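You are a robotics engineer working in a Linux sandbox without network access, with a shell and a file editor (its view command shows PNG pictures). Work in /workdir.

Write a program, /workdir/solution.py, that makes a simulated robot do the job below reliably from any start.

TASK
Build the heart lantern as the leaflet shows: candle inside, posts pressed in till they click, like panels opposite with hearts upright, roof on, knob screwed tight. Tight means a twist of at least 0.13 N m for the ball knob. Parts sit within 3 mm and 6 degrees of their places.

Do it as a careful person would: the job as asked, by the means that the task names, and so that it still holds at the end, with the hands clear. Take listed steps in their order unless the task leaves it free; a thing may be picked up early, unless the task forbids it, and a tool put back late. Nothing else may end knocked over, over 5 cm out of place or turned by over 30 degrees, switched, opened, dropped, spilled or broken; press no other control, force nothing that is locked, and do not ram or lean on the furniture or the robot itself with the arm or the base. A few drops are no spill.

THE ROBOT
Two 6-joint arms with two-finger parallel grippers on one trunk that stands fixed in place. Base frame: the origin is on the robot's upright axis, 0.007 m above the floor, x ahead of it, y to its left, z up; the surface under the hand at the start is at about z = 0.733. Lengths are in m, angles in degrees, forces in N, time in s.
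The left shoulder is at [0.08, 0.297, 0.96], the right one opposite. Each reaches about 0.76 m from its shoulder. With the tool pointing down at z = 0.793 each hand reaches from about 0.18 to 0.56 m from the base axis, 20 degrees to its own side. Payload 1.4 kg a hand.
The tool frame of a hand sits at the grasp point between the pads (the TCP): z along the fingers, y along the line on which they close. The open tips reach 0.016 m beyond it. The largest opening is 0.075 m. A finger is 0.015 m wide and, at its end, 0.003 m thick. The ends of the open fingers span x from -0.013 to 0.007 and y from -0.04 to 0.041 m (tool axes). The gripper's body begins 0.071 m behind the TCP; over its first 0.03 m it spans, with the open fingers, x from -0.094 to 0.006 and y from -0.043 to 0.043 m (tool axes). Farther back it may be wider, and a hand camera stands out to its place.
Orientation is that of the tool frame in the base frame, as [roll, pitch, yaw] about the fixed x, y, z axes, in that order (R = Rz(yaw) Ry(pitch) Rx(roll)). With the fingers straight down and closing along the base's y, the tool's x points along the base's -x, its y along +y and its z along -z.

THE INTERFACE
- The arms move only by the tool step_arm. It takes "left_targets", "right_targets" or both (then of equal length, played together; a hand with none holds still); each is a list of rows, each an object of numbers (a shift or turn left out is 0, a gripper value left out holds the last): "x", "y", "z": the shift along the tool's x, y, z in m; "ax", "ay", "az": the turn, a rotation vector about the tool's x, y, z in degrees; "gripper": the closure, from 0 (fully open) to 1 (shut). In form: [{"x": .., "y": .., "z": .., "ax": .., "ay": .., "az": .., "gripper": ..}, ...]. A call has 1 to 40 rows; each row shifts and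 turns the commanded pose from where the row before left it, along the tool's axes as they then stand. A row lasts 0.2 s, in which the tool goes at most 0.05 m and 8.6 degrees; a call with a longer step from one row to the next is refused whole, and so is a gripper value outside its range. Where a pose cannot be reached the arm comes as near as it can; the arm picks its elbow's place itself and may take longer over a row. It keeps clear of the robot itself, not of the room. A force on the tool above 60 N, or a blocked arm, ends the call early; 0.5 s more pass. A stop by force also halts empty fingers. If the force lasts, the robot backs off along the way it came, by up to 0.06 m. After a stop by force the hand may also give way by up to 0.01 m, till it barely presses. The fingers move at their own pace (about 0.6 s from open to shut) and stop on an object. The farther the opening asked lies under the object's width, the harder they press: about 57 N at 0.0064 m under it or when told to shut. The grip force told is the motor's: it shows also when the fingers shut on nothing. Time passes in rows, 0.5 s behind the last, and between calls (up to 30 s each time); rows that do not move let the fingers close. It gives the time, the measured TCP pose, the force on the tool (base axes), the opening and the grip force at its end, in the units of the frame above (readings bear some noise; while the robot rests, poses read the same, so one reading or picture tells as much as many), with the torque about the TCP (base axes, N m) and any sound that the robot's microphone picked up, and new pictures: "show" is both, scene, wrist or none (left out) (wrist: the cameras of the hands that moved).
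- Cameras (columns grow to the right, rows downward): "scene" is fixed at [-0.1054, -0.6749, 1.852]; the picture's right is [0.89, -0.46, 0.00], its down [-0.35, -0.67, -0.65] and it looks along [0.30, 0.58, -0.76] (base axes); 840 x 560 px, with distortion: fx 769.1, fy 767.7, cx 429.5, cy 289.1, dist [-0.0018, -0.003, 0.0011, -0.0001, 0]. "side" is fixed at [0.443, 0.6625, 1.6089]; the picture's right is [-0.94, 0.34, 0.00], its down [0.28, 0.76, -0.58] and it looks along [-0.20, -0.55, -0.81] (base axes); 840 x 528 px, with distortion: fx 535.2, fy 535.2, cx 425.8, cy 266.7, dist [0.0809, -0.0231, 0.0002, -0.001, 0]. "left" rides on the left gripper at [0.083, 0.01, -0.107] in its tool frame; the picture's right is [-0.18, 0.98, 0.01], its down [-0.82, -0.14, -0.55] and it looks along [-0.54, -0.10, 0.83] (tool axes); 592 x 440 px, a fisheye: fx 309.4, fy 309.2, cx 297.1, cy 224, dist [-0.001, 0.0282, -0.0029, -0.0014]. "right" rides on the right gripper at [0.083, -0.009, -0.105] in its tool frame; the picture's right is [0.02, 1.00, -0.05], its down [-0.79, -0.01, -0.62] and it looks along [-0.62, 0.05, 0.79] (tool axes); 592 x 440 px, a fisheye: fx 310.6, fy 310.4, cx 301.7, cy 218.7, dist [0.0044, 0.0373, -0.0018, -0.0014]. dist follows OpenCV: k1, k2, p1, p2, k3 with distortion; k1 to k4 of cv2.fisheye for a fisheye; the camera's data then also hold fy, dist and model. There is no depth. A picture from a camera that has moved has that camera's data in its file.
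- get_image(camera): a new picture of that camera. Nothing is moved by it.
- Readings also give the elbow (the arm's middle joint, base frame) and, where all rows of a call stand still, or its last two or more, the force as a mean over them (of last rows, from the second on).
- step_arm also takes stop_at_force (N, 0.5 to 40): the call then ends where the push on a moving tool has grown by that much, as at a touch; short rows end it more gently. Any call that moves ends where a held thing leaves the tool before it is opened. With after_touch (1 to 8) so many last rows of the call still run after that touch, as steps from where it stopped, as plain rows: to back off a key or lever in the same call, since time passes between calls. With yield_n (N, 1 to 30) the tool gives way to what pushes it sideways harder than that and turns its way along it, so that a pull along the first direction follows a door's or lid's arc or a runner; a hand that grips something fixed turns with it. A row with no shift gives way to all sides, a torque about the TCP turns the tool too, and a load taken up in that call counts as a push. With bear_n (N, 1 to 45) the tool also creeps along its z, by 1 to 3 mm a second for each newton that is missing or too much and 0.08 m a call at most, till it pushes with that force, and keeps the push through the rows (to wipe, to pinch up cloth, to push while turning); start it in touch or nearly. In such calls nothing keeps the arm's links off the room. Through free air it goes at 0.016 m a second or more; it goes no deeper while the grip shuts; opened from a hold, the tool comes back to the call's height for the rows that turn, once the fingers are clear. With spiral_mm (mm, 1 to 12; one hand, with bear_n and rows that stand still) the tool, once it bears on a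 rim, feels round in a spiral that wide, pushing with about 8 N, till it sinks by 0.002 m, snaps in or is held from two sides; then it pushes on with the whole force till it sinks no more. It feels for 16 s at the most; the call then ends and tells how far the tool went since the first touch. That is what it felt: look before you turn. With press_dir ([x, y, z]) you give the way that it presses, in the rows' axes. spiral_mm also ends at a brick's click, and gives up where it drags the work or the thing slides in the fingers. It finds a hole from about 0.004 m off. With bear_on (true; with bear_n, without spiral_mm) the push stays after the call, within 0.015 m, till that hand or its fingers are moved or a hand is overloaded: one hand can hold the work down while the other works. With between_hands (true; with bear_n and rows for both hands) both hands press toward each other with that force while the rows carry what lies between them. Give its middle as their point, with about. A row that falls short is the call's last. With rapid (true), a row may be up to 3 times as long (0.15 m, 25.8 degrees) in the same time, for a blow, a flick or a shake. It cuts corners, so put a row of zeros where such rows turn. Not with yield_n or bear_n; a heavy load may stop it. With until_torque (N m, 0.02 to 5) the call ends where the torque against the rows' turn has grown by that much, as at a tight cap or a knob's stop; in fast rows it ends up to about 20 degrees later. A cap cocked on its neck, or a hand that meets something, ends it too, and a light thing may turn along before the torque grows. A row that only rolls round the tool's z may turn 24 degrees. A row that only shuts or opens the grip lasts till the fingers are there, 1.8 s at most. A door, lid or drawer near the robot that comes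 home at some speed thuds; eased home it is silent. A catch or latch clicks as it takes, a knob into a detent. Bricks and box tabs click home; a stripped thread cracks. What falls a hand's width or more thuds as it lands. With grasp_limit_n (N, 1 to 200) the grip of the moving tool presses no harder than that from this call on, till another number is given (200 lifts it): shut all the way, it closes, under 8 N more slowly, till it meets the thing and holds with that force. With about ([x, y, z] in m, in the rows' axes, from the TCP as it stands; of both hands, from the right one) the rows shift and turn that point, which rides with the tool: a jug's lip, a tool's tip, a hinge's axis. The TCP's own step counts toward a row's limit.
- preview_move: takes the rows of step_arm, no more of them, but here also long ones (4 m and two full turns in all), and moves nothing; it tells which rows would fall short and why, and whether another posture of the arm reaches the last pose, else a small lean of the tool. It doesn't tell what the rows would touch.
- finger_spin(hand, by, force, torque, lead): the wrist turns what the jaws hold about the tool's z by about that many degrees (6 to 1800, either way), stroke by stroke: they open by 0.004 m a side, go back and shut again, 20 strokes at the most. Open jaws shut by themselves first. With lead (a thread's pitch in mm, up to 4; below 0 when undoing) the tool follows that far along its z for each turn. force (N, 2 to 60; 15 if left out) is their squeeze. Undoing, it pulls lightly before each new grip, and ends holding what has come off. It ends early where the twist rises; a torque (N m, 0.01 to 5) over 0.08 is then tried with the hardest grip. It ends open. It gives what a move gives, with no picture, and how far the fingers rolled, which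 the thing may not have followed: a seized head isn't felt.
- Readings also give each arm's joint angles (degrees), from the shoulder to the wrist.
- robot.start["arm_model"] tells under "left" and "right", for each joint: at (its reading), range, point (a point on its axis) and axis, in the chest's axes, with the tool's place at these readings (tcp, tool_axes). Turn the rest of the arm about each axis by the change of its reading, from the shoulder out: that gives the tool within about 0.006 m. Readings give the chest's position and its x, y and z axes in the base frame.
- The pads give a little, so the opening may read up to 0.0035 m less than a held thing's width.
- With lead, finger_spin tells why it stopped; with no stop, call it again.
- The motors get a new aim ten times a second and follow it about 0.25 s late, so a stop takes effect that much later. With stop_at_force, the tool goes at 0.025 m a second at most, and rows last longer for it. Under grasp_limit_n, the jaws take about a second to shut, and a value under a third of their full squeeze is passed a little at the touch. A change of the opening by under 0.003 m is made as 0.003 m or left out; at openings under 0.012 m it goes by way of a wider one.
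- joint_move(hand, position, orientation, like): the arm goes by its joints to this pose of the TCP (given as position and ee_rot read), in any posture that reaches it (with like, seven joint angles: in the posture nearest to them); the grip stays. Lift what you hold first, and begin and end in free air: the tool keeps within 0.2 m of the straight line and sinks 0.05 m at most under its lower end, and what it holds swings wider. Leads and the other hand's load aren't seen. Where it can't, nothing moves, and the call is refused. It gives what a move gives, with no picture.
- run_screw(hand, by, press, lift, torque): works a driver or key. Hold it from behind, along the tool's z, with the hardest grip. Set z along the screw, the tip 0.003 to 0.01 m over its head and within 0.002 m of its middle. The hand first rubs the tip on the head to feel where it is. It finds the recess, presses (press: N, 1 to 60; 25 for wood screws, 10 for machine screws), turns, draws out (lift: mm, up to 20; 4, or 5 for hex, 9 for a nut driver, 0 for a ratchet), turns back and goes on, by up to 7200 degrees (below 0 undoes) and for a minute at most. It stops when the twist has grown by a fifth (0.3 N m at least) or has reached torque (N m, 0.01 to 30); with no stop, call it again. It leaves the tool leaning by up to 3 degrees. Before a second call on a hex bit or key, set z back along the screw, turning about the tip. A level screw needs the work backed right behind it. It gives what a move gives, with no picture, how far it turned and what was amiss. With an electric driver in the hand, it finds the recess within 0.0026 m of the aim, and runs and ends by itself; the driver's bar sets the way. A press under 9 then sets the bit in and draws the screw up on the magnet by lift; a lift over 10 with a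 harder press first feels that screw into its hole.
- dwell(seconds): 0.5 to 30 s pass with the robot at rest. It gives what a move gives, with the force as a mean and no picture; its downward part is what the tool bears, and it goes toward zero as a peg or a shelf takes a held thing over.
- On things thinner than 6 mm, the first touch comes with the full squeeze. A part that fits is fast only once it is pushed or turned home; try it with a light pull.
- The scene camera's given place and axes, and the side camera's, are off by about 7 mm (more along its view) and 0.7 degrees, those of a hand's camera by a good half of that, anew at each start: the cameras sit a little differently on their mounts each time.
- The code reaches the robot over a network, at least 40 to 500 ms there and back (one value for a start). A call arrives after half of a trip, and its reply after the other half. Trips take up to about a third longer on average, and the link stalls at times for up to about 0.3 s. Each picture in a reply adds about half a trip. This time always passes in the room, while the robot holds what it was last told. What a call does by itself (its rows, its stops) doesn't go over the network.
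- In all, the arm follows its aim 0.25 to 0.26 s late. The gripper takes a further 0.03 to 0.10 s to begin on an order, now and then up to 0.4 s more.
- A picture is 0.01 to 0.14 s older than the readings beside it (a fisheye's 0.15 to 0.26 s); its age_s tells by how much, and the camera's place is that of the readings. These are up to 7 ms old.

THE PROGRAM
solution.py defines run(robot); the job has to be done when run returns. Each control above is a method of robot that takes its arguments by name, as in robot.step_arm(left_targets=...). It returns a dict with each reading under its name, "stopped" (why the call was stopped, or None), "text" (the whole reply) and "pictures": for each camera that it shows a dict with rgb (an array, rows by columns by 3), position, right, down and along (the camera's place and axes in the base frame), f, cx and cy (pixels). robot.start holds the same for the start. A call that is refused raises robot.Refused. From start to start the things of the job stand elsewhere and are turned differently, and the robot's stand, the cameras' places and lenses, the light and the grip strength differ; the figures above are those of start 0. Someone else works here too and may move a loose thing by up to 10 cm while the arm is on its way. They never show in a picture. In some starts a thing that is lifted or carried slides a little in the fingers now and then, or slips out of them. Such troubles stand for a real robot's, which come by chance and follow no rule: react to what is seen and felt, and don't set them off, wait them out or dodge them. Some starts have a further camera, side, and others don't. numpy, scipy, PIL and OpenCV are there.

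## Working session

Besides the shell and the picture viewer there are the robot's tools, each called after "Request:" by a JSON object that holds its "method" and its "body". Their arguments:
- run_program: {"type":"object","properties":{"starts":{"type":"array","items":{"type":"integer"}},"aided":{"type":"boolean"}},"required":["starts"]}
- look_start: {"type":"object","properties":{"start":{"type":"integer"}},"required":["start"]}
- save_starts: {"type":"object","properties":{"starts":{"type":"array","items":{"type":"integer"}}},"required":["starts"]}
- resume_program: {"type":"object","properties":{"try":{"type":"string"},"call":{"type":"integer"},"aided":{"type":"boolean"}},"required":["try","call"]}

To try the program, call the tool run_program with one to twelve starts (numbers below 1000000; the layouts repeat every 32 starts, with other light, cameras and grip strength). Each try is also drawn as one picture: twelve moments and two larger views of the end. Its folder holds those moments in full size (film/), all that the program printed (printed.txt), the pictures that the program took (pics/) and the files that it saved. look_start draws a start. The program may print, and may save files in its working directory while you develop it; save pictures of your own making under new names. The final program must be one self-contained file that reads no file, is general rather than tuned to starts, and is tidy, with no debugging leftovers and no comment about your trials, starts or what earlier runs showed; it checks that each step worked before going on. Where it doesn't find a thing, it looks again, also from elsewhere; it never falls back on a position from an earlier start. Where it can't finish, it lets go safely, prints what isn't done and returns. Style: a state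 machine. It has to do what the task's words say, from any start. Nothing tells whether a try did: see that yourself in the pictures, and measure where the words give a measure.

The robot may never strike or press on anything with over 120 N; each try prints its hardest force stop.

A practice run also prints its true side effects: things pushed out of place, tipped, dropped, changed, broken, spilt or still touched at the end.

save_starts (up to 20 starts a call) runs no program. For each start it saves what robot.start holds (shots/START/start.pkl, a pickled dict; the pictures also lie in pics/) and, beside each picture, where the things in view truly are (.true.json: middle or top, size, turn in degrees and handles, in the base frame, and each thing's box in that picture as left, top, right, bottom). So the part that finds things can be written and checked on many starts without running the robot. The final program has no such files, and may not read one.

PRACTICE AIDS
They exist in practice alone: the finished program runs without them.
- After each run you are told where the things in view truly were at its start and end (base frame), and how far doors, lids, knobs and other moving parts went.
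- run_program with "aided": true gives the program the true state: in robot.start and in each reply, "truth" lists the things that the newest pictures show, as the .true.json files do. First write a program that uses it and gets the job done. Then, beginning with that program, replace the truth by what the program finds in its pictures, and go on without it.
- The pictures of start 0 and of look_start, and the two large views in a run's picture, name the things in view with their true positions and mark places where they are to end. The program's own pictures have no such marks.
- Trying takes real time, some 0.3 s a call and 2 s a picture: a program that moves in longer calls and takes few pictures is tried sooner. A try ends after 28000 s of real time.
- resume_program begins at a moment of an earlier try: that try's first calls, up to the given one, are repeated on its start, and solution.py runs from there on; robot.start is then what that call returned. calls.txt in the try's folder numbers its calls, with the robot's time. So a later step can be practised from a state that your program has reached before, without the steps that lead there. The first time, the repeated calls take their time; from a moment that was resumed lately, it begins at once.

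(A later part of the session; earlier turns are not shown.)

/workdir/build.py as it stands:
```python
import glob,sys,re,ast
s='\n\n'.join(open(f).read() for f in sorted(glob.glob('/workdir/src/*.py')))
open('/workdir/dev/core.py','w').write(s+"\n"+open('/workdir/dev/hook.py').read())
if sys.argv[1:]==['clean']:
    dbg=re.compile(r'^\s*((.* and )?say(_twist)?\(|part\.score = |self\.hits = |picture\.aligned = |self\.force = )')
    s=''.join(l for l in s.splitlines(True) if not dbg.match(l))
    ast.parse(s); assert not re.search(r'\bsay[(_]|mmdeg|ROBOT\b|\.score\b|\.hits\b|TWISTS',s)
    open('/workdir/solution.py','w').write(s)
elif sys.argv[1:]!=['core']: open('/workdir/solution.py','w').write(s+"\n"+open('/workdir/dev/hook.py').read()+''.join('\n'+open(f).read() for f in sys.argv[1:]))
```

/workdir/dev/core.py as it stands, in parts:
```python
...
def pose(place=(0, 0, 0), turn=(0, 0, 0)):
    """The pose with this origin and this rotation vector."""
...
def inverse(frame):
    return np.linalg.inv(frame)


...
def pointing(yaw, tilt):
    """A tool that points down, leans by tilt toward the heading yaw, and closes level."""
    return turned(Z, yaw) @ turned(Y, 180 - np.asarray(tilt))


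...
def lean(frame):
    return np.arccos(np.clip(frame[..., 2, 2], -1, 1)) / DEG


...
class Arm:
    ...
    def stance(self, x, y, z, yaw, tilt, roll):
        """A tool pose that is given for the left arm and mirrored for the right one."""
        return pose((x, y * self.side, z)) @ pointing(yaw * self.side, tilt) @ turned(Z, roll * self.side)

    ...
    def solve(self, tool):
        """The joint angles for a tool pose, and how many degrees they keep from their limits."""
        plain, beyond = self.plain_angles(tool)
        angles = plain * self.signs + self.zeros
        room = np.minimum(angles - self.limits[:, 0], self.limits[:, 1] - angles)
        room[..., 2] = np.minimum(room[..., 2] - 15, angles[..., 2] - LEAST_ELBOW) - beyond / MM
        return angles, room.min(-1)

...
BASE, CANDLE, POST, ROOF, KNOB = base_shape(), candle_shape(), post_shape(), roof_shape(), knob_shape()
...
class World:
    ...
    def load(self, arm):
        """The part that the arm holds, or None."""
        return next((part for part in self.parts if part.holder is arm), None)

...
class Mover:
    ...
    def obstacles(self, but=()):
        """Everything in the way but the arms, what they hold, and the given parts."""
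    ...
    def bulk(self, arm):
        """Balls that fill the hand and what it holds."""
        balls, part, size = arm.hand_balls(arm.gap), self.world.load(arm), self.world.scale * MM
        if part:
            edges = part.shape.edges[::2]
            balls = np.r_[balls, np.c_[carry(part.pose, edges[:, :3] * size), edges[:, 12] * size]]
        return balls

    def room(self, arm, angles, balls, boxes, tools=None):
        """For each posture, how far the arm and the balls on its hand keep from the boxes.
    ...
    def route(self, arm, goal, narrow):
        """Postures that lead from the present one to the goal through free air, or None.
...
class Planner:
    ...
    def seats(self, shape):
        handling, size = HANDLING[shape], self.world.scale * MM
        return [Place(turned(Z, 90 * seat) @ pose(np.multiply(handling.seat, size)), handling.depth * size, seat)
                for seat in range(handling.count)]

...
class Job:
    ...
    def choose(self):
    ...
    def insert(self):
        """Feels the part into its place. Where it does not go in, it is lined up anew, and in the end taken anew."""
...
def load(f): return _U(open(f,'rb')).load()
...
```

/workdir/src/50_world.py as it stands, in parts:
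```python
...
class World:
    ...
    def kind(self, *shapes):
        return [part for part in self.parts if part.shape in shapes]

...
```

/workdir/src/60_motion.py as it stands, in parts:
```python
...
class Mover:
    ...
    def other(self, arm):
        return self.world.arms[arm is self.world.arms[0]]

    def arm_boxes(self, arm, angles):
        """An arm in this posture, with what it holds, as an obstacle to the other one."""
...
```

Request:
{"method": "run_program", "body": {"starts": [2016,2017,2018,2019,2020,2021,2022,2023,2024,2025,2026,2027]}}

```text
start 2016: the program ran to its end; ended at 1649 s after 970 calls; force stops 0; side effects: none; picture: runs/038_start2016/film.png
truly, at the start (base frame, m): lantern base middle [0.402, 0.194, 0.758], turned 76.0 degrees; flameless candle middle [0.28, 0.068, 0.785], turned 42.0 degrees; lantern panel middle [0.319, 0.303, 0.811], turned 0.0 degrees; lantern panel middle [0.305, 0.376, 0.811], turned 0.0 degrees; lantern panel middle [0.305, 0.491, 0.811], turned 180.0 degrees; lantern panel middle [0.308, 0.412, 0.811], turned -1.0 degrees; lantern roof middle [0.366, -0.203, 0.779], turned -76.0 degrees; lantern post middle [0.508, -0.159, 0.82], turned -81.0 degrees; lantern post middle [0.505, -0.096, 0.82], turned 99.0 degrees; lantern post middle [0.502, -0.033, 0.82], turned -174.0 degrees; lantern post middle [0.498, 0.03, 0.82], turned -87.0 degrees; ball knob middle [0.181, 0.248, 0.756], turned 86.0 degrees; lantern project board middle [0.338, 0.171, 0.737], turned -78.0 degrees; panel rack middle [0.305, 0.405, 0.756], turned 90.0 degrees; lantern leaflet middle [0.667, 0.228, 0.865], turned -90.0 degrees; pink t-shirt middle [0.57, -0.666, 0.761], its own corners (two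 of the hem, then the upper outer ends) [[0.504, -0.662, 0.734], [0.552, -0.741, 0.734], [0.587, -0.761, 0.734], [0.508, -0.596, 0.734]], the middle of its top edge [0.672, -0.664, 0.735], 20% lying open
truly, at the end (base frame, m): lantern base middle [0.404, 0.176, 0.758], turned 22.0 degrees; flameless candle middle [0.404, 0.176, 0.81], turned -153.0 degrees; lantern panel middle [0.355, 0.157, 0.828], turned -67.0 degrees; lantern panel middle [0.424, 0.128, 0.828], turned 22.0 degrees; lantern panel middle [0.384, 0.225, 0.828], turned -158.0 degrees; lantern roof middle [0.404, 0.176, 0.92], turned 21.0 degrees; lantern post middle [0.472, 0.147, 0.824], turned -69.0 degrees; lantern post middle [0.375, 0.107, 0.824], turned 111.0 degrees; lantern post middle [0.335, 0.205, 0.824], turned 113.0 degrees; lantern post middle [0.433, 0.244, 0.824], turned -67.0 degrees; ball knob middle [0.404, 0.176, 0.962], turned 92.0 degrees; panel rack middle [0.305, 0.405, 0.756], turned 90.0 degrees; lantern project board middle [0.339, 0.171, 0.737], turned -78.0 degrees

start 2017: the program ran to its end; ended at 1811 s after 956 calls; force stops 0; side effects: none; picture: runs/038_start2017/film.png
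truly, at the start (base frame, m): lantern base middle [0.379, 0.089, 0.762], turned -170.0 degrees; flameless candle middle [0.557, 0.174, 0.788], turned 4.0 degrees; lantern panel middle [0.366, 0.244, 0.813], turned -17.0 degrees; lantern panel middle [0.383, 0.297, 0.813], turned -17.0 degrees; lantern panel middle [0.399, 0.35, 0.813], turned -17.0 degrees; lantern panel middle [0.415, 0.403, 0.813], turned -17.0 degrees; lantern roof middle [0.359, -0.104, 0.783], turned -79.0 degrees; lantern post middle [0.613, -0.241, 0.822], turned -68.0 degrees; lantern post middle [0.59, -0.185, 0.822], turned -68.0 degrees; lantern post middle [0.567, -0.129, 0.822], turned -68.0 degrees; lantern post middle [0.544, -0.073, 0.822], turned -68.0 degrees; ball knob middle [0.608, 0.034, 0.76], turned 172.0 degrees; lantern project board middle [0.433, 0.076, 0.742], turned -76.0 degrees; panel rack middle [0.391, 0.323, 0.76], turned 73.0 degrees
truly, at the end (base frame, m): lantern base middle [0.378, 0.091, 0.762], turned -170.0 degrees; flameless candle middle [0.379, 0.092, 0.812], turned 18.0 degrees; lantern panel middle [0.428, 0.1, 0.83], turned -80.0 degrees; lantern panel middle [0.386, 0.041, 0.83], turned 10.0 degrees; lantern panel middle [0.368, 0.141, 0.83], turned 11.0 degrees; lantern panel middle [0.328, 0.083, 0.83], turned -80.0 degrees; lantern roof middle [0.379, 0.092, 0.918], turned -80.0 degrees; lantern post middle [0.437, 0.05, 0.825], turned -80.0 degrees; lantern post middle [0.337, 0.032, 0.825], turned -80.0 degrees; lantern post middle [0.319, 0.132, 0.825], turned 11.0 degrees; lantern post middle [0.419, 0.15, 0.825], turned 10.0 degrees; ball knob middle [0.379, 0.092, 0.958], turned 171.0 degrees; panel rack middle [0.391, 0.323, 0.76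], turned 73.0 degrees

start 2018: the program ran to its end; ended at 1639 s after 1006 calls; force stops 0; side effects: none; picture: runs/038_start2018/film.png
truly, at the start (base frame, m): lantern base middle [0.375, -0.019, 0.773], turned -97.0 degrees; flameless candle middle [0.412, 0.313, 0.798], turned -117.0 degrees; lantern panel middle [0.568, 0.153, 0.823], turned 94.0 degrees; lantern panel middle [0.53, 0.156, 0.823], turned 95.0 degrees; lantern panel middle [0.422, 0.146, 0.823], turned 95.0 degrees; lantern panel middle [0.476, 0.151, 0.823], turned 95.0 degrees; lantern roof middle [0.334, -0.331, 0.793], turned 8.0 degrees; lantern post middle [0.498, -0.424, 0.832], turned -89.0 degrees; lantern post middle [0.497, -0.365, 0.832], turned -173.0 degrees; lantern post middle [0.496, -0.306, 0.832], turned -5.0 degrees; lantern post middle [0.495, -0.247, 0.832], turned -89.0 degrees; ball knob middle [0.382, -0.207, 0.772], turned -71.0 degrees; post rack middle [0.496, -0.335, 0.768], turned 91.0 degrees; lantern project board middle [0.432, -0.053, 0.754], turned -101.0 degrees; panel rack middle [0.503, 0.154, 0.772], turned -175.0 degrees
truly, at the end (base frame, m): lantern base middle [0.376, -0.019, 0.773], turned -98.0 degrees; flameless candle middle [0.376, -0.02, 0.822], turned -130.0 degrees; lantern panel middle [0.425, -0.025, 0.839], turned 82.0 degrees; lantern panel middle [0.369, -0.068, 0.839], turned 172.0 degrees; lantern panel middle [0.382, 0.03, 0.839], turned 173.0 degrees; lantern panel middle [0.327, -0.012, 0.839], turned 82.0 degrees; lantern roof middle [0.376, -0.019, 0.925], turned -9.0 degrees; lantern post middle [0.418, -0.074, 0.835], turned -98.0 degrees; lantern post middle [0.321, -0.061, 0.835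], turned 172.0 degrees; lantern post middle [0.334, 0.036, 0.835], turned 83.0 degrees; lantern post middle [0.432, 0.023, 0.835], turned -98.0 degrees; ball knob middle [0.376, -0.019, 0.964], turned 95.0 degrees; post rack middle [0.495, -0.335, 0.768], turned 91.0 degrees; panel rack middle [0.502, 0.153, 0.772], turned -175.0 degrees
Setback: the candle is not where it was.

start 2019: the program ran to its end; ended at 1787 s after 1088 calls; force stops 0; side effects: none; picture: runs/038_start2019/film.png
truly, at the start (base frame, m): lantern base middle [0.414, -0.138, 0.765], turned -128.0 degrees; flameless candle middle [0.542, -0.157, 0.791], turned 54.0 degrees; lantern panel middle [0.491, 0.189, 0.817], turned 173.0 degrees; lantern panel middle [0.478, 0.107, 0.817], turned -174.0 degrees; lantern panel middle [0.472, 0.024, 0.817], turned 173.0 degrees; lantern panel middle [0.478, 0.079, 0.817], turned 173.0 degrees; lantern roof middle [0.278, -0.47, 0.786], turned 110.0 degrees; lantern post middle [0.438, -0.462, 0.825], turned -107.0 degrees; lantern post middle [0.456, -0.405, 0.825], turned -11.0 degrees; lantern post middle [0.473, -0.347, 0.825], turned 162.0 degrees; lantern post middle [0.491, -0.289, 0.825], turned 67.0 degrees; ball knob middle [0.307, -0.05, 0.764], turned 29.0 degrees; post rack middle [0.464, -0.376, 0.76], turned 73.0 degrees; lantern project board middle [0.416, -0.137, 0.746], turned -101.0 degrees; panel rack middle [0.481, 0.106, 0.764], turned -97.0 degrees
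truly, at the end (base frame, m): lantern base middle [0.414, -0.138, 0.765], turned -128.0 degrees; flameless candle middle [0.415, -0.138, 0.815], turned 101.0 degrees; lantern panel middle [0.445, -0.098, 0.833], turned 142.0 degrees; lantern panel middle [0.374, -0.108, 0.833], turned -128.0 degrees; lantern panel middle [0.454, -0.168, 0.833], turned -128.0 degrees; lantern panel middle [0.383, -0.177, 0.833], turned 142.0 degrees; lantern roof middle [0.414, -0.138, 0.921], turned 141.0 degrees; lantern post middle [0.344, -0.146, 0.828], turned -128.0 degrees; lantern post middle [0.423, -0.208, 0.828], turned 52.0 degrees; lantern post middle [0.485, -0.129, 0.828], turned 142.0 degrees; lantern post middle [0.406, -0.067, 0.828], turned 52.0 degrees; ball knob middle [0.414, -0.138, 0.961], turned 104.0 degrees; post rack middle [0.464, -0.376, 0.76], turned 73.0 degrees; lantern project board middle [0.416, -0.137, 0.746], turned -101.0 degrees

start 2020: the program ran to its end; ended at 753 s after 359 calls; force stops 0; side effects: none; picture: runs/038_start2020/film.png
truly, at the start (base frame, m): lantern base middle [0.418, 0.052, 0.773], turned 162.0 degrees; flameless candle middle [0.413, 0.287, 0.798], turned -11.0 degrees; lantern panel middle [0.499, 0.237, 0.823], turned 156.0 degrees; lantern panel middle [0.542, 0.336, 0.823], turned -24.0 degrees; lantern panel middle [0.477, 0.188, 0.823], turned 156.0 degrees; lantern panel middle [0.521, 0.286, 0.823], turned -24.0 degrees; lantern roof middle [0.344, -0.26, 0.793], turned -12.0 degrees; lantern post middle [0.465, -0.331, 0.831], turned -104.0 degrees; lantern post middle [0.485, -0.275, 0.831], turned -110.0 degrees; lantern post middle [0.505, -0.22, 0.831], turned -14.0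 degrees; lantern post middle [0.525, -0.165, 0.831], turned 64.0 degrees; ball knob middle [0.305, -0.078, 0.771], turned 69.0 degrees; lantern project board middle [0.44, 0.037, 0.754], turned -98.0 degrees; panel rack middle [0.51, 0.262, 0.771], turned 66.0 degrees; post rack middle [0.495, -0.248, 0.768], turned 70.0 degrees; pink t-shirt middle [0.333, -0.854, 0.777], its own corners (two of the hem, then the upper outer ends) [[0.274, -0.826, 0.751], [0.288, -0.917, 0.751], [0.314, -0.948, 0.75], [0.303, -0.766, 0.75]], the middle of its top edge [0.428, -0.891, 0.751], 20% lying open
truly, at the end (base frame, m): lantern base middle [0.362, 0.069, 0.773], turned -90.0 degrees; flameless candle middle [0.362, 0.069, 0.821], turned 118.0 degrees; lantern panel middle [0.499, 0.237, 0.823], turned 156.0 degrees; lantern panel middle [0.542, 0.336, 0.823], turned -24.0 degrees; lantern panel middle [0.477, 0.188, 0.823], turned 156.0 degrees; lantern panel middle [0.521, 0.286, 0.823], turned -24.0 degrees; lantern roof middle [0.344, -0.259, 0.793], turned -12.0 degrees; lantern post middle [0.411, 0.118, 0.834], turned -91.0 degrees; lantern post middle [0.313, 0.118, 0.834], turned -90.0 degrees; lantern post middle [0.313, 0.02, 0.834], turned -1.0 degrees; lantern post middle [0.411, 0.02, 0.834], turned 90.0 degrees; ball knob middle [0.305, -0.078, 0.771], turned 69.0 degrees; lantern project board middle [0.44, 0.037, 0.754], turned -98.0 degrees; post rack middle [0.495, -0.248, 0.768], turned 70.0 degrees; panel rack middle [0.51, 0.262, 0.771], turned 66.0 degrees
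Setback: the left arm finds no free way.
Setback: the left arm finds no free way.
Setback: the left arm finds no free way.
Setback: the left arm finds no free way.
Setback: the left arm finds no free way.
Setback: the left arm finds no free way.
Setback: the left arm finds no free way.
Setback: the left arm finds no free way.
Setback: the left arm finds no free way.
Setback: the left arm finds no free way.
Setback: the left arm finds no free way.
Setback: the left arm finds no free way.
Setback: the left arm finds no free way.
Setback: the left arm finds no free way.
Not done: the pink panel is not in its place.
Not done: the grey panel is not in its place.
Not done: the pink panel is not in its place.
Not done: the grey panel is not in its place.
Not done: the roof is not in its place.
Not done: the knob is not in its place.

start 2021: the program ran to its end; ended at 1543 s after 928 calls; force stops 0; side effects: none; picture: runs/038_start2021/film.png
truly, at the start (base frame, m): lantern base middle [0.405, 0.132, 0.771], turned -57.0 degrees; flameless candle middle [0.303, -0.03, 0.796], turned 133.0 degrees; lantern panel middle [0.385, 0.375, 0.821], turned 100.0 degrees; lantern panel middle [0.422, 0.383, 0.821], turned 99.0 degrees; lantern panel middle [0.262, 0.358, 0.821], turned 99.0 degrees; lantern panel middle [0.316, 0.366, 0.821], turned 99.0 degrees; lantern roof middle [0.355, -0.22, 0.791], turned -84.0 degrees; lantern post middle [0.518, -0.055, 0.829], turned -87.0 degrees; lantern post middle [0.527, -0.113, 0.829], turned -167.0 degrees; lantern post middle [0.536, -0.171, 0.829], turned -75.0 degrees; lantern post middle [0.545, -0.229, 0.829], turned 99.0 degrees; ball knob middle [0.2, 0.134, 0.769], turned -69.0 degrees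; lantern project board middle [0.364, 0.103, 0.751], turned -79.0 degrees; panel rack middle [0.343, 0.37, 0.769], turned -171.0 degrees; post rack middle [0.532, -0.142, 0.766], turned -81.0 degrees; lantern leaflet middle [0.685, 0.218, 0.87], turned -92.0 degrees
truly, at the end (base frame, m): lantern base middle [0.404, 0.131, 0.771], turned -59.0 degrees; flameless candle middle [0.404, 0.131, 0.819], turned 164.0 degrees; lantern panel middle [0.445, 0.157, 0.836], turned -59.0 degrees; lantern panel middle [0.428, 0.089, 0.836], turned 31.0 degrees; lantern panel middle [0.377, 0.173, 0.836], turned 31.0 degrees; lantern panel middle [0.361, 0.106, 0.836], turned -59.0 degrees; lantern roof middle [0.404, 0.131, 0.922], turned 30.0 degrees; lantern post middle [0.42, 0.198, 0.832], turned -61.0 degrees; lantern post middle [0.471, 0.115, 0.832], turned -148.0 degrees; lantern post middle [0.336, 0.148, 0.832], turned -57.0 degrees; lantern post middle [0.387, 0.064, 0.832], turned 122.0 degrees; ball knob middle [0.404, 0.131, 0.961], turned 9.0 degrees; panel rack middle [0.342, 0.37, 0.769], turned -171.0 degrees; lantern project board middle [0.364, 0.103, 0.751], turned -79.0 degrees

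start 2022: the program ran to its end; ended at 2399 s after 1264 calls; force stops 0; side effects: none; picture: runs/038_start2022/film.png
truly, at the start (base frame, m): lantern base middle [0.347, 0.104, 0.759], turned 171.0 degrees; flameless candle middle [0.544, 0.16, 0.784], turned -68.0 degrees; lantern panel middle [0.404, 0.237, 0.808], turned -58.0 degrees; lantern panel middle [0.449, 0.265, 0.808], turned -58.0 degrees; lantern panel middle [0.539, 0.322, 0.808], turned -58.0 degrees; lantern panel middle [0.499, 0.284, 0.808], turned -58.0 degrees; lantern roof middle [0.36, -0.288, 0.779], turned 43.0 degrees; lantern post middle [0.516, -0.107, 0.816], turned 179.0 degrees; lantern post middle [0.516, -0.165, 0.816], turned -94.0 degrees; lantern post middle [0.516, -0.223, 0.816], turned -96.0 degrees; lantern post middle [0.515, -0.281, 0.816], turned 173.0 degrees; ball knob middle [0.641, -0.252, 0.748], turned 136.0 degrees; lantern project board middle [0.421, 0.061, 0.739], turned -91.0 degrees; panel rack middle [0.471, 0.279, 0.757], turned 32.0 degrees; post rack middle [0.516, -0.194, 0.754], turned -90.0 degrees
truly, at the end (base frame, m): lantern base middle [0.348, 0.107, 0.759], turned 170.0 degrees; flameless candle middle [0.347, 0.107, 0.807], turned 154.0 degrees; lantern panel middle [0.339, 0.06, 0.824], turned -10.0 degrees; lantern panel middle [0.3, 0.116, 0.824], turned -100.0 degrees; lantern panel middle [0.396, 0.097, 0.824], turned -100.0 degrees; lantern panel middle [0.357, 0.155, 0.824], turned -10.0 degrees; lantern roof middle [0.349, 0.107, 0.908], turned 80.0 degrees; lantern post middle [0.309, 0.163, 0.819], turned -100.0 degrees; lantern post middle [0.404, 0.146, 0.819], turned -11.0 degrees; lantern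 post middle [0.292, 0.068, 0.819], turned -100.0 degrees; lantern post middle [0.387, 0.051, 0.819], turned -100.0 degrees; ball knob middle [0.349, 0.107, 0.947], turned 88.0 degrees; panel rack middle [0.471, 0.279, 0.757], turned 32.0 degrees; post rack middle [0.515, -0.194, 0.754], turned -90.0 degrees

start 2023: the program ran to its end; ended at 1672 s after 1006 calls; force stops 0; side effects: none; picture: runs/038_start2023/film.png
truly, at the start (base frame, m): lantern base middle [0.339, 0.129, 0.756], turned -18.0 degrees; flameless candle middle [0.185, 0.147, 0.782], turned 19.0 degrees; lantern panel middle [0.317, 0.464, 0.809], turned -168.0 degrees; lantern panel middle [0.317, 0.423, 0.809], turned -169.0 degrees; lantern panel middle [0.354, 0.297, 0.809], turned -168.0 degrees; lantern panel middle [0.341, 0.324, 0.809], turned -157.0 degrees; lantern roof middle [0.378, -0.172, 0.777], turned -102.0 degrees; lantern post middle [0.53, -0.18, 0.817], turned -77.0 degrees; lantern post middle [0.515, -0.12, 0.817], turned 13.0 degrees; lantern post middle [0.501, -0.059, 0.817], turned -173.0 degrees; lantern post middle [0.487, 0.002, 0.817], turned -173.0 degrees; ball knob middle [0.232, 0.027, 0.754], turned 123.0 degrees; lantern project board middle [0.343, 0.13, 0.736], turned -80.0 degrees; panel rack middle [0.336, 0.38, 0.754], turned -78.0 degrees; post rack middle [0.508, -0.089, 0.751], turned 103.0 degrees; lantern leaflet middle [0.674, 0.221, 0.856], turned -80.0 degrees
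truly, at the end (base frame, m): lantern base middle [0.357, 0.132, 0.756], turned -70.0 degrees; flameless candle middle [0.357, 0.131, 0.807], turned 59.0 degrees; lantern panel middle [0.406, 0.15, 0.825], turned 110.0 degrees; lantern panel middle [0.375, 0.083, 0.825], turned -160.0 degrees; lantern panel middle [0.34, 0.181, 0.825], turned -160.0 degrees; lantern panel middle [0.309, 0.114, 0.825], turned 110.0 degrees; lantern roof middle [0.358, 0.132, 0.916], turned -161.0 degrees; lantern post middle [0.424, 0.102, 0.821], turned 20.0 degrees; lantern post middle [0.291, 0.163, 0.821], turned -70.0 degrees; lantern post middle [0.388, 0.199, 0.821], turned -160.0 degrees; ball knob middle [0.358, 0.132, 0.957], turned -107.0 degrees; panel rack middle [0.336, 0.381, 0.754], turned -78.0 degrees; lantern project board middle [0.343, 0.131, 0.736], turned -80.0 degrees
Setback: the left arm finds no free way.

start 2024: the program ran to its end; ended at 1997 s after 1038 calls; force stops 0; side effects: none; picture: runs/038_start2024/film.png
truly, at the start (base frame, m): lantern base middle [0.418, 0.092, 0.764], turned -81.0 degrees; flameless candle middle [0.19, 0.24, 0.791], turned 100.0 degrees; lantern panel middle [0.344, 0.352, 0.819], turned 6.0 degrees; lantern panel middle [0.362, 0.256, 0.819], turned 8.0 degrees; lantern panel middle [0.37, 0.197, 0.819], turned 8.0 degrees; lantern panel middle [0.374, 0.292, 0.819], turned 7.0 degrees; lantern roof middle [0.293, -0.302, 0.786], turned 82.0 degrees; lantern post middle [0.458, -0.301, 0.828], turned 15.0 degrees; lantern post middle [0.449, -0.237, 0.828], turned -166.0 degrees; lantern post middle [0.44, -0.173, 0.828], turned 13.0 degrees; lantern post middle [0.43, -0.109, 0.828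], turned 14.0 degrees; ball knob middle [0.334, -0.062, 0.762], turned 33.0 degrees; lantern project board middle [0.334, 0.057, 0.743], turned -86.0 degrees; post rack middle [0.444, -0.205, 0.759], turned 98.0 degrees; panel rack middle [0.358, 0.286, 0.762], turned 98.0 degrees; lantern leaflet middle [0.646, 0.117, 0.865], turned -87.0 degrees
truly, at the end (base frame, m): lantern base middle [0.417, 0.089, 0.764], turned -81.0 degrees; flameless candle middle [0.417, 0.089, 0.817], turned 142.0 degrees; lantern panel middle [0.363, 0.082, 0.836], turned -81.0 degrees; lantern panel middle [0.425, 0.036, 0.836], turned 8.0 degrees; lantern panel middle [0.408, 0.143, 0.836], turned 9.0 degrees; lantern panel middle [0.47, 0.098, 0.836], turned -81.0 degrees; lantern roof middle [0.417, 0.089, 0.931], turned 7.0 degrees; lantern post middle [0.478, 0.044, 0.831], turned 8.0 degrees; lantern post middle [0.372, 0.028, 0.831], turned -172.0 degrees; lantern post middle [0.356, 0.135, 0.831], turned 98.0 degrees; lantern post middle [0.462, 0.151, 0.831], turned 98.0 degrees; ball knob middle [0.417, 0.089, 0.974], turned -12.0 degrees; panel rack middle [0.358, 0.285, 0.762], turned 98.0 degrees; post rack middle [0.444, -0.205, 0.759], turned 98.0 degrees

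start 2025: the program ran to its end; ended at 1766 s after 1096 calls; force stops 0; side effects: none; picture: runs/038_start2025/film.png
truly, at the start (base frame, m): lantern base middle [0.575, 0.067, 0.762], turned 161.0 degrees; flameless candle middle [0.479, 0.157, 0.786], turned 4.0 degrees; lantern panel middle [0.546, 0.352, 0.811], turned 153.0 degrees; lantern panel middle [0.518, 0.221, 0.811], turned -14.0 degrees; lantern panel middle [0.523, 0.25, 0.811], turned 154.0 degrees; lantern panel middle [0.539, 0.308, 0.811], turned -11.0 degrees; lantern roof middle [0.32, -0.173, 0.781], turned -139.0 degrees; lantern post middle [0.478, -0.097, 0.819], turned -84.0 degrees; lantern post middle [0.491, -0.154, 0.819], turned -167.0 degrees; lantern post middle [0.503, -0.211, 0.819], turned 18.0 degrees; lantern post middle [0.515, -0.268, 0.819], turned -82.0 degrees; ball knob middle [0.397, 0.121, 0.76], turned 152.0 degrees; pink t-shirt middle [0.309, -0.772, 0.766], its own corners (two of the hem, then the upper outer ends) [[0.252, -0.739, 0.74], [0.259, -0.83, 0.74], [0.282, -0.864, 0.739], [0.286, -0.681, 0.739]], the middle of its top edge [0.401, -0.816, 0.74], 20% lying open; panel rack middle [0.538, 0.298, 0.76], turned 76.0 degrees; post rack middle [0.497, -0.183, 0.757], turned -78.0 degrees
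truly, at the end (base frame, m): lantern base middle [0.374, 0.039, 0.762], turned -180.0 degrees; flameless candle middle [0.373, 0.039, 0.81], turned -19.0 degrees; lantern panel middle [0.373, 0.087, 0.827], turned -180.0 degrees; lantern panel middle [0.422, 0.04, 0.827], turned -90.0 degrees; lantern panel middle [0.325, 0.039, 0.827], turned 90.0 degrees; lantern panel middle [0.373, -0.009, 0.827], turned 0.0 degrees; lantern roof middle [0.374, 0.039, 0.912], turned 179.0 degrees; lantern post middle [0.325, 0.087, 0.822], turned -90.0 degrees; lantern post middle [0.325, -0.01, 0.822], turned -180.0 degrees; lantern post middle [0.422, -0.009, 0.822], turned 0.0 degrees; lantern post middle [0.422, 0.088, 0.822], turned 0.0 degrees; ball knob middle [0.374, 0.039, 0.95], turned 51.0 degrees; panel rack middle [0.538, 0.298, 0.76], turned 76.0 degrees; post rack middle [0.496, -0.183, 0.757], turned -78.0 degrees; pink t-shirt middle [0.309, -0.772, 0.766], its own corners (two of the hem, then the upper outer ends) [[0.252, -0.739, 0.74], [0.259, -0.83, 0.74], [0.282, -0.864, 0.739], [0.286, -0.681, 0.739]], the middle of its top edge [0.401, -0.816, 0.74], 20% lying open

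start 2026: the program ran to its end; ended at 1718 s after 863 calls; force stops 0; side effects: none; picture: runs/038_start2026/film.png
truly, at the start (base frame, m): lantern base middle [0.44, 0.276, 0.754], turned 152.0 degrees; flameless candle middle [0.302, 0.093, 0.778], turned 121.0 degrees; lantern panel middle [0.367, 0.485, 0.802], turned -60.0 degrees; lantern panel middle [0.417, 0.534, 0.802], turned -53.0 degrees; lantern panel middle [0.294, 0.441, 0.802], turned 127.0 degrees; lantern panel middle [0.335, 0.472, 0.802], turned 127.0 degrees; lantern roof middle [0.436, -0.106, 0.773], turned -114.0 degrees; lantern post middle [0.498, 0.054, 0.809], turned 125.0 degrees; lantern post middle [0.535, 0.012, 0.809], turned 44.0 degrees; lantern post middle [0.572, -0.03, 0.809], turned -133.0 degrees; lantern post middle [0.609, -0.072, 0.809], turned -55.0 degrees; ball knob middle [0.426, 0.121, 0.752], turned 75.0 degrees; lantern project board middle [0.398, 0.225, 0.735], turned -77.0 degrees; panel rack middle [0.355, 0.488, 0.752], turned -143.0 degrees; lantern leaflet middle [0.695, 0.353, 0.856], turned -86.0 degrees; post rack middle [0.554, -0.009, 0.749], turned -49.0 degrees
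truly, at the end (base frame, m): lantern base middle [0.439, 0.28, 0.754], turned 152.0 degrees; flameless candle middle [0.439, 0.28, 0.8], turned 134.0 degrees; lantern panel middle [0.417, 0.238, 0.817], turned 153.0 degrees; lantern panel middle [0.398, 0.302, 0.817], turned -118.0 degrees; lantern panel middle [0.48, 0.257, 0.816], turned -118.0 degrees; lantern panel middle [0.461, 0.321, 0.817], turned -28.0 degrees; lantern roof middle [0.439, 0.28, 0.899], turned -29.0 degrees; lantern post middle [0.42, 0.343, 0.812], turned -118.0 degrees; lantern post middle [0.458, 0.216, 0.812], turned 62.0 degrees; lantern post middle [0.502, 0.299, 0.812], turned -118.0 degrees; lantern post middle [0.376, 0.26, 0.812], turned -28.0 degrees; ball knob middle [0.439, 0.28, 0.936], turned -6.0 degrees; panel rack middle [0.355, 0.488, 0.752], turned -143.0 degrees; lantern project board middle [0.398, 0.226, 0.735], turned -77.0 degrees

start 2027: the program ran to its end; ended at 1490 s after 867 calls; force stops 0; side effects: none; picture: runs/038_start2027/film.png
truly, at the start (base frame, m): lantern base middle [0.277, -0.05, 0.755], turned -75.0 degrees; flameless candle middle [0.497, 0.136, 0.78], turned -100.0 degrees; lantern panel middle [0.371, 0.131, 0.806], turned -19.0 degrees; lantern panel middle [0.388, 0.183, 0.806], turned -19.0 degrees; lantern panel middle [0.423, 0.287, 0.806], turned -19.0 degrees; lantern panel middle [0.397, 0.214, 0.806], turned -16.0 degrees; lantern roof middle [0.356, -0.349, 0.775], turned -59.0 degrees; lantern post middle [0.518, -0.377, 0.814], turned -64.0 degrees; lantern post middle [0.498, -0.321, 0.814], turned 26.0 degrees; lantern post middle [0.478, -0.264, 0.814], turned -70.0 degrees; lantern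 post middle [0.457, -0.208, 0.814], turned -76.0 degrees; ball knob middle [0.477, -0.049, 0.753], turned -119.0 degrees; post rack middle [0.488, -0.292, 0.75], turned 110.0 degrees; panel rack middle [0.397, 0.209, 0.753], turned 71.0 degrees; lantern project board middle [0.381, -0.046, 0.735], turned -85.0 degrees; lantern leaflet middle [0.7, -0.08, 0.859], turned -89.0 degrees
truly, at the end (base frame, m): lantern base middle [0.305, -0.023, 0.755], turned -90.0 degrees; flameless candle middle [0.305, -0.024, 0.804], turned -134.0 degrees; lantern panel middle [0.255, -0.023, 0.822], turned -90.0 degrees; lantern panel middle [0.304, -0.073, 0.822], turned 0.0 degrees; lantern panel middle [0.305, 0.026, 0.822], turned 0.0 degrees; lantern panel middle [0.355, -0.024, 0.822], turned -90.0 degrees; lantern roof middle [0.305, -0.023, 0.91], turned -91.0 degrees; lantern post middle [0.255, -0.073, 0.817], turned -90.0 degrees; lantern post middle [0.355, -0.074, 0.817], turned 0.0 degrees; lantern post middle [0.255, 0.027, 0.817], turned 0.0 degrees; lantern post middle [0.355, 0.026, 0.817], turned -89.0 degrees; ball knob middle [0.305, -0.023, 0.949], turned -31.0 degrees; panel rack middle [0.397, 0.209, 0.753], turned 71.0 degrees; post rack middle [0.485, -0.291, 0.75], turned 110.0 degrees
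```

```bash
cd /workdir; ls runs/038_start2020 runs/038_start2020/film; tail -25 runs/038_start2020/calls.txt
```

```text
runs/038_start2020:
calls.txt
film
film.png
pics
printed.txt
solution.py

runs/038_start2020/film:
00_0s.png
01_29s.png
02_66s.png
03_90s.png
04_133s.png
05_191s.png
06_238s.png
07_331s.png
08_412s.png
09_513s.png
10_709s.png
11_753s.png
335 655.6 s step_arm
336 657.1 s step_arm
337 663.1 s step_arm
338 664.4 s step_arm
339 670.4 s step_arm
340 671.7 s step_arm
341 678.1 s step_arm
342 679.4 s step_arm
343 685.7 s step_arm
344 687.0 s step_arm
345 693.6 s step_arm
346 694.9 s step_arm
347 701.2 s step_arm
348 702.5 s step_arm
349 708.8 s step_arm
350 710.0 s step_arm
351 716.6 s step_arm
352 717.9 s step_arm
353 725.0 s step_arm
354 726.3 s step_arm
355 733.1 s step_arm
356 734.3 s step_arm
357 740.6 s step_arm
358 747.1 s step_arm
359 753.0 s step_arm
```

View /workdir/runs/038_start2020/film.png

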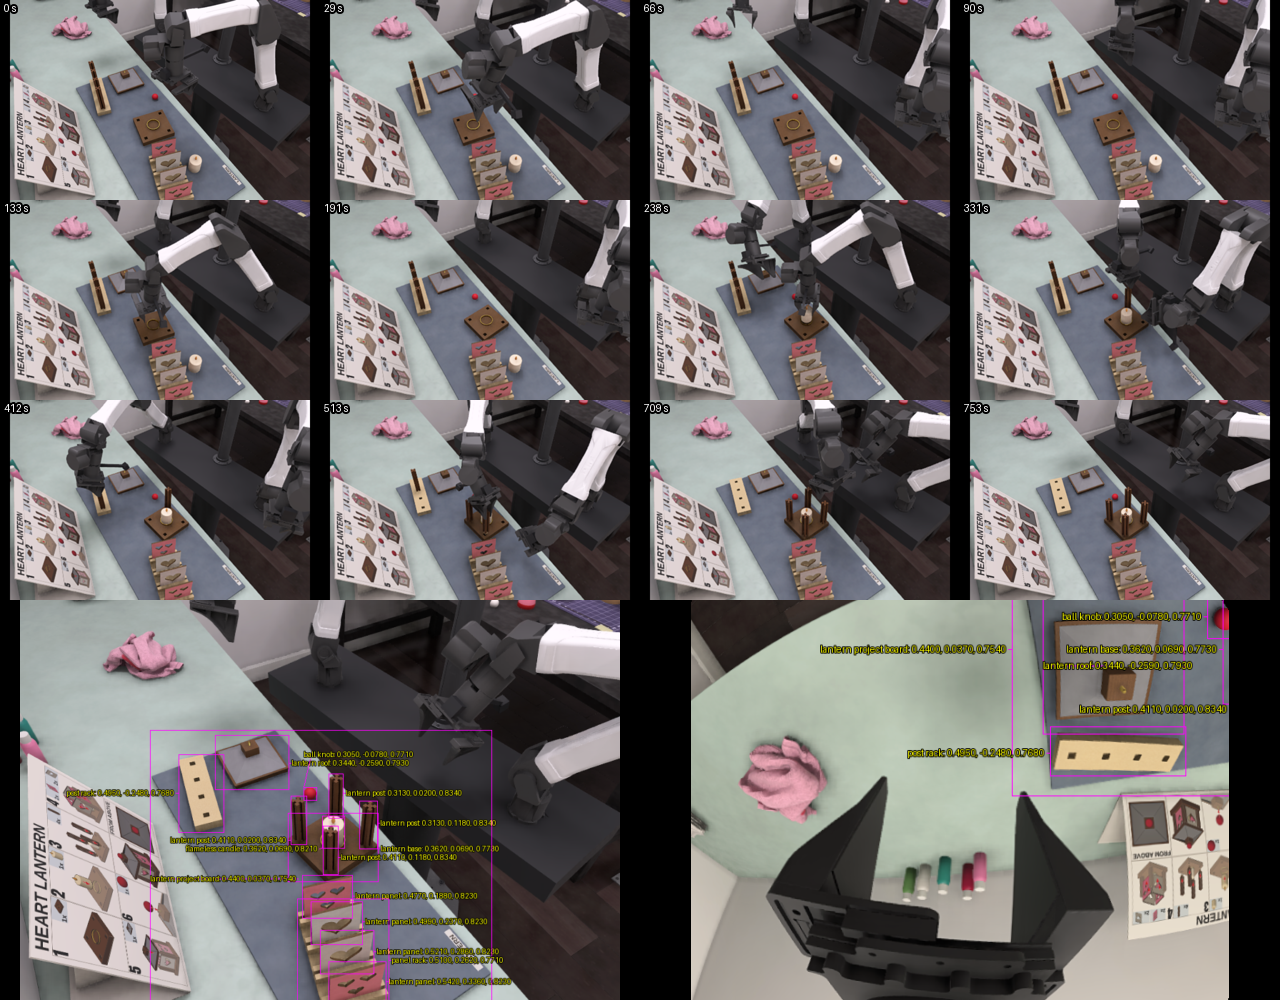

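```bash
cd /workdir && ls runs/038_start2020/pics | tail -8; ls runs/038_start2020/pics | head -5; f=$(ls runs/038_start2020/pics/*left.json | tail -1); cat $f | head -c 900; ls runs/031_start4/st | head -30 | tr '\n' ' '; ls -d runs/*_start{4,36,1028,1060,1092} 2>/dev/null; sed -n 1,40p t43.py
```

```text
355_left.json
355_left.png
356_right.json
356_right.png
370_left.json
370_left.png
371_right.json
371_right.png
000_left.json
000_left.png
000_right.json
000_right.png
000_scene.json
{"position": [0.0013, 0.142, 0.9841], "right": [0.1722, 0.9654, -0.1957], "down": [0.3517, 0.1253, 0.9277], "along": [0.9201, -0.2286, -0.318], "f": 314.3, "cx": 298.9, "cy": 210.8, "fy": 314.1, "dist": [-0.012, 0.0181, -0.0026, -0.0023], "model": "fisheye", "age_s": 0.219}000_survey.pkl 050_choose.pkl 050_reach.pkl 055_take.pkl 067_line_up.pkl 069_recover.pkl 076_survey.pkl 126_choose.pkl 126_reach.pkl 131_take.pkl 143_line_up.pkl 153_insert.pkl 155_release.pkl 163_choose.pkl 163_reach.pkl 168_take.pkl 180_line_up.pkl 191_insert.pkl 193_press.pkl 200_release.pkl 208_choose.pkl 208_reach.pkl 213_take.pkl 225_line_up.pkl 236_insert.pkl 238_press.pkl 243_release.pkl 251_choose.pkl 251_reach.pkl 256_take.pkl runs/007_start4
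runs/028_start4
runs/030_start4
runs/031_start4
runs/035_start1028
from t24 import *
E=pickle.load(open('v/errors.pkl','rb'))
def real(s,k):
    j=fake(s,0); w=j.world; e,m,level=E[k]
    for a,x,y in zip(j.arms,e,m): w.errors[a]=x; a.mount=y
    for p in w.parts: p.pose=raised(p.pose,level-w.level)
    w.board=Box(raised(w.board.frame,level-w.level),-w.board.half,w.board.half); w.level=level
    return j
if __name__=='__main__':
  for s in (0,7,8):
    o=[]
    for k in range(len(E)):
        j=real(s,k); p,=j.world.kind(KNOB if s<6 else CANDLE); e=j.planner.pick_ease(p)
        o.append(round(e.max(),1))
    print(s,*sorted(o)[:20])
```

```bash
cd /workdir && export OMP_NUM_THREADS=1 OPENBLAS_NUM_THREADS=1; ls runs/035_start1028/st | grep choose | tr '\n' ' '; python3 build.py core; cat > t50.py <<'EOF'
import sys,json,glob; sys.path.insert(0,'dev')
import core; from core import *
core.say=lambda *a: None
def camT(f):
    c=json.load(open(f)); return pose(c['position'],Rotation.from_matrix(np.transpose([c['right'],c['down'],c['along']])).as_rotvec())
def setup():
    j=load(sorted(glob.glob('runs/035_start1028/st/*choose.pkl'))[6]); a=j.arms[0]
    c0=camT('runs/038_start2020/pics/000_left.json'); c1=camT('runs/038_start2020/pics/370_left.json')
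    t0=pointing(0,0); m=inverse(t0)@c0; m[:3,3]=(0.083,0,-0.106); a.mount=m
    a.reading=a.command=c1@inverse(m); a.angles=a.solve(a.reading)[0]
    return j,a
if __name__=='__main__':
    j,a=setup(); mv=j.mover
    print(a.reading[:3,3],180-lean(a.reading),a.solve(a.reading),a.limits.T)
    print('room',mv.room(a,a.angles[None],mv.bulk(a),mv.obstacles()), [ (p.shape.name,p.seat) for p in j.world.parts])
    goal=a.solve(a.stance(.26,.42,1.02,30,15,0))[0]; print(goal)
    print((mv.room(a,np.linspace(a.angles,goal,30),mv.bulk(a),mv.obstacles())*1000).round())
    for nar in (False,False,True,True):
        t=time.time(); r=mv.route(a,goal,nar); print(nar,r if r is None else r.round(),time.time()-t)
EOF
python3 t50.py
```

```text
050_choose.pkl 086_choose.pkl 1009_choose.pkl 123_choose.pkl 166_choose.pkl 200_choose.pkl 243_choose.pkl 277_choose.pkl 320_choose.pkl 356_choose.pkl 399_choose.pkl 433_choose.pkl 469_choose.pkl 506_choose.pkl 542_choose.pkl 579_choose.pkl 619_choose.pkl 656_choose.pkl [0.12 0.12 0.93] 33.65562867681464 (array([ 78.55, -40.67, 144.61,  50.53, 112.72,  73.31]), np.float64(15.387147868628404)) [[-148.  -88.    2.  -88.    2. -118.]
 [ 173.  118.  175.   88.  178.  118.]]
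room [0.03] [('base', None), ('candle', 0), ('post', 0), ('post', 1), ('post', None), ('post', None), ('pink panel', None), ('grey panel', None), ('pink panel', None), ('grey panel', None), ('roof', None), ('knob', None), ('post rack', None), ('panel rack', None)]
[-30.94 -11.96 105.34  71.62  89.76  -0.91]
[30. 30. 30. 30. 30. 30. 30. 30. 30. 30. 30. 30. 30. 30. 30. 26. 21. 17. 13. 10.  8.  8.  9. 11. 14. 19. 24. 30. 30. 30.]
False [[ 79. -41. 145.  51. 113.  73.]
 [ -4. -26. 109.  71.  93.  23.]
 [-31. -12. 105.  72.  90.  -1.]] 0.07973861694335938
False [[ 79. -41. 145.  51. 113.  73.]
 [ 20. -22. 116.  58.  98.  38.]
 [-31. -12. 105.  72.  90.  -1.]] 0.06930923461914062
True [[ 79. -41. 145.  51. 113.  73.]
 [ 12. -27. 115.  60. 105.  41.]
 [-31. -12. 105.  72.  90.  -1.]] 0.07331252098083496
True [[ 79. -41. 145.  51. 113.  73.]
 [  8. -19. 109.  61.  97.  18.]
 [-31. -12. 105.  72.  90.  -1.]] 0.08776593208312988
```

```bash
cd /workdir && export OMP_NUM_THREADS=1 OPENBLAS_NUM_THREADS=1; cat > t51.py <<'EOF'
from t50 import *
def setup2():
    j,a=setup(); b=j.arms[1]; w=j.world
    c0=camT('runs/038_start2020/pics/000_right.json'); c1=camT('runs/038_start2020/pics/371_right.json')
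    m=inverse(pointing(0,0))@c0; m[:3,3]=(0.083,0,-0.106); b.mount=m
    b.reading=b.command=c1@inverse(m); b.angles=b.solve(b.reading)[0]; b.gap=.05
    w.base.pose=pose((.362,.069,w.level))
    for k,p in enumerate(w.kind(POST)): p.holder=w.base; p.seat=k; p.pose=j.planner.seats(POST)[k].frame
    return j,a,b
if __name__=='__main__':
    j,a,b=setup2(); mv=j.mover
    print(b.reading[:3,3],b.angles)
    for arm in (a,b):
        o=mv.other(arm)
        goal=arm.solve(arm.stance(.26,.42,1.02,30,15,0))[0]
        print((mv.room(arm,np.linspace(arm.angles,goal,30),mv.bulk(arm),mv.obstacles()+mv.arm_boxes(o,o.angles))*1000).round())
        for nar in (False,False,True,True,True):
            t=time.time(); r=mv.route(arm,goal,nar); print(nar,r if r is None else len(r),round(time.time()-t,2))
EOF
python3 t51.py
```

```text
[0.32 0.11 0.94] [ 55.9   46.46  47.2   71.4   76.35 -29.39]
[ 30.  30.  25.  16.   7.  -1. -10. -20. -30. -40. -49. -53. -48. -47. -40. -36. -37. -30. -18.  -3.   8.   8.   9.  11.  14.  19.  24.  30.  30.  30.]
False None 1.36
False 3 0.95
True None 1.48
True None 1.47
True None 1.46
[30. 30. 30. 30. 30. 30. 30. 30. 30. 30. 30. 30. 30. 30. 30. 30. 30. 30. 30. 30. 30. 30. 30. 30. 30. 30. 30. 30. 30. 30.]
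False 2 0.01
False 2 0.01
True 2 0.01
True 2 0.01
True 2 0.01
```

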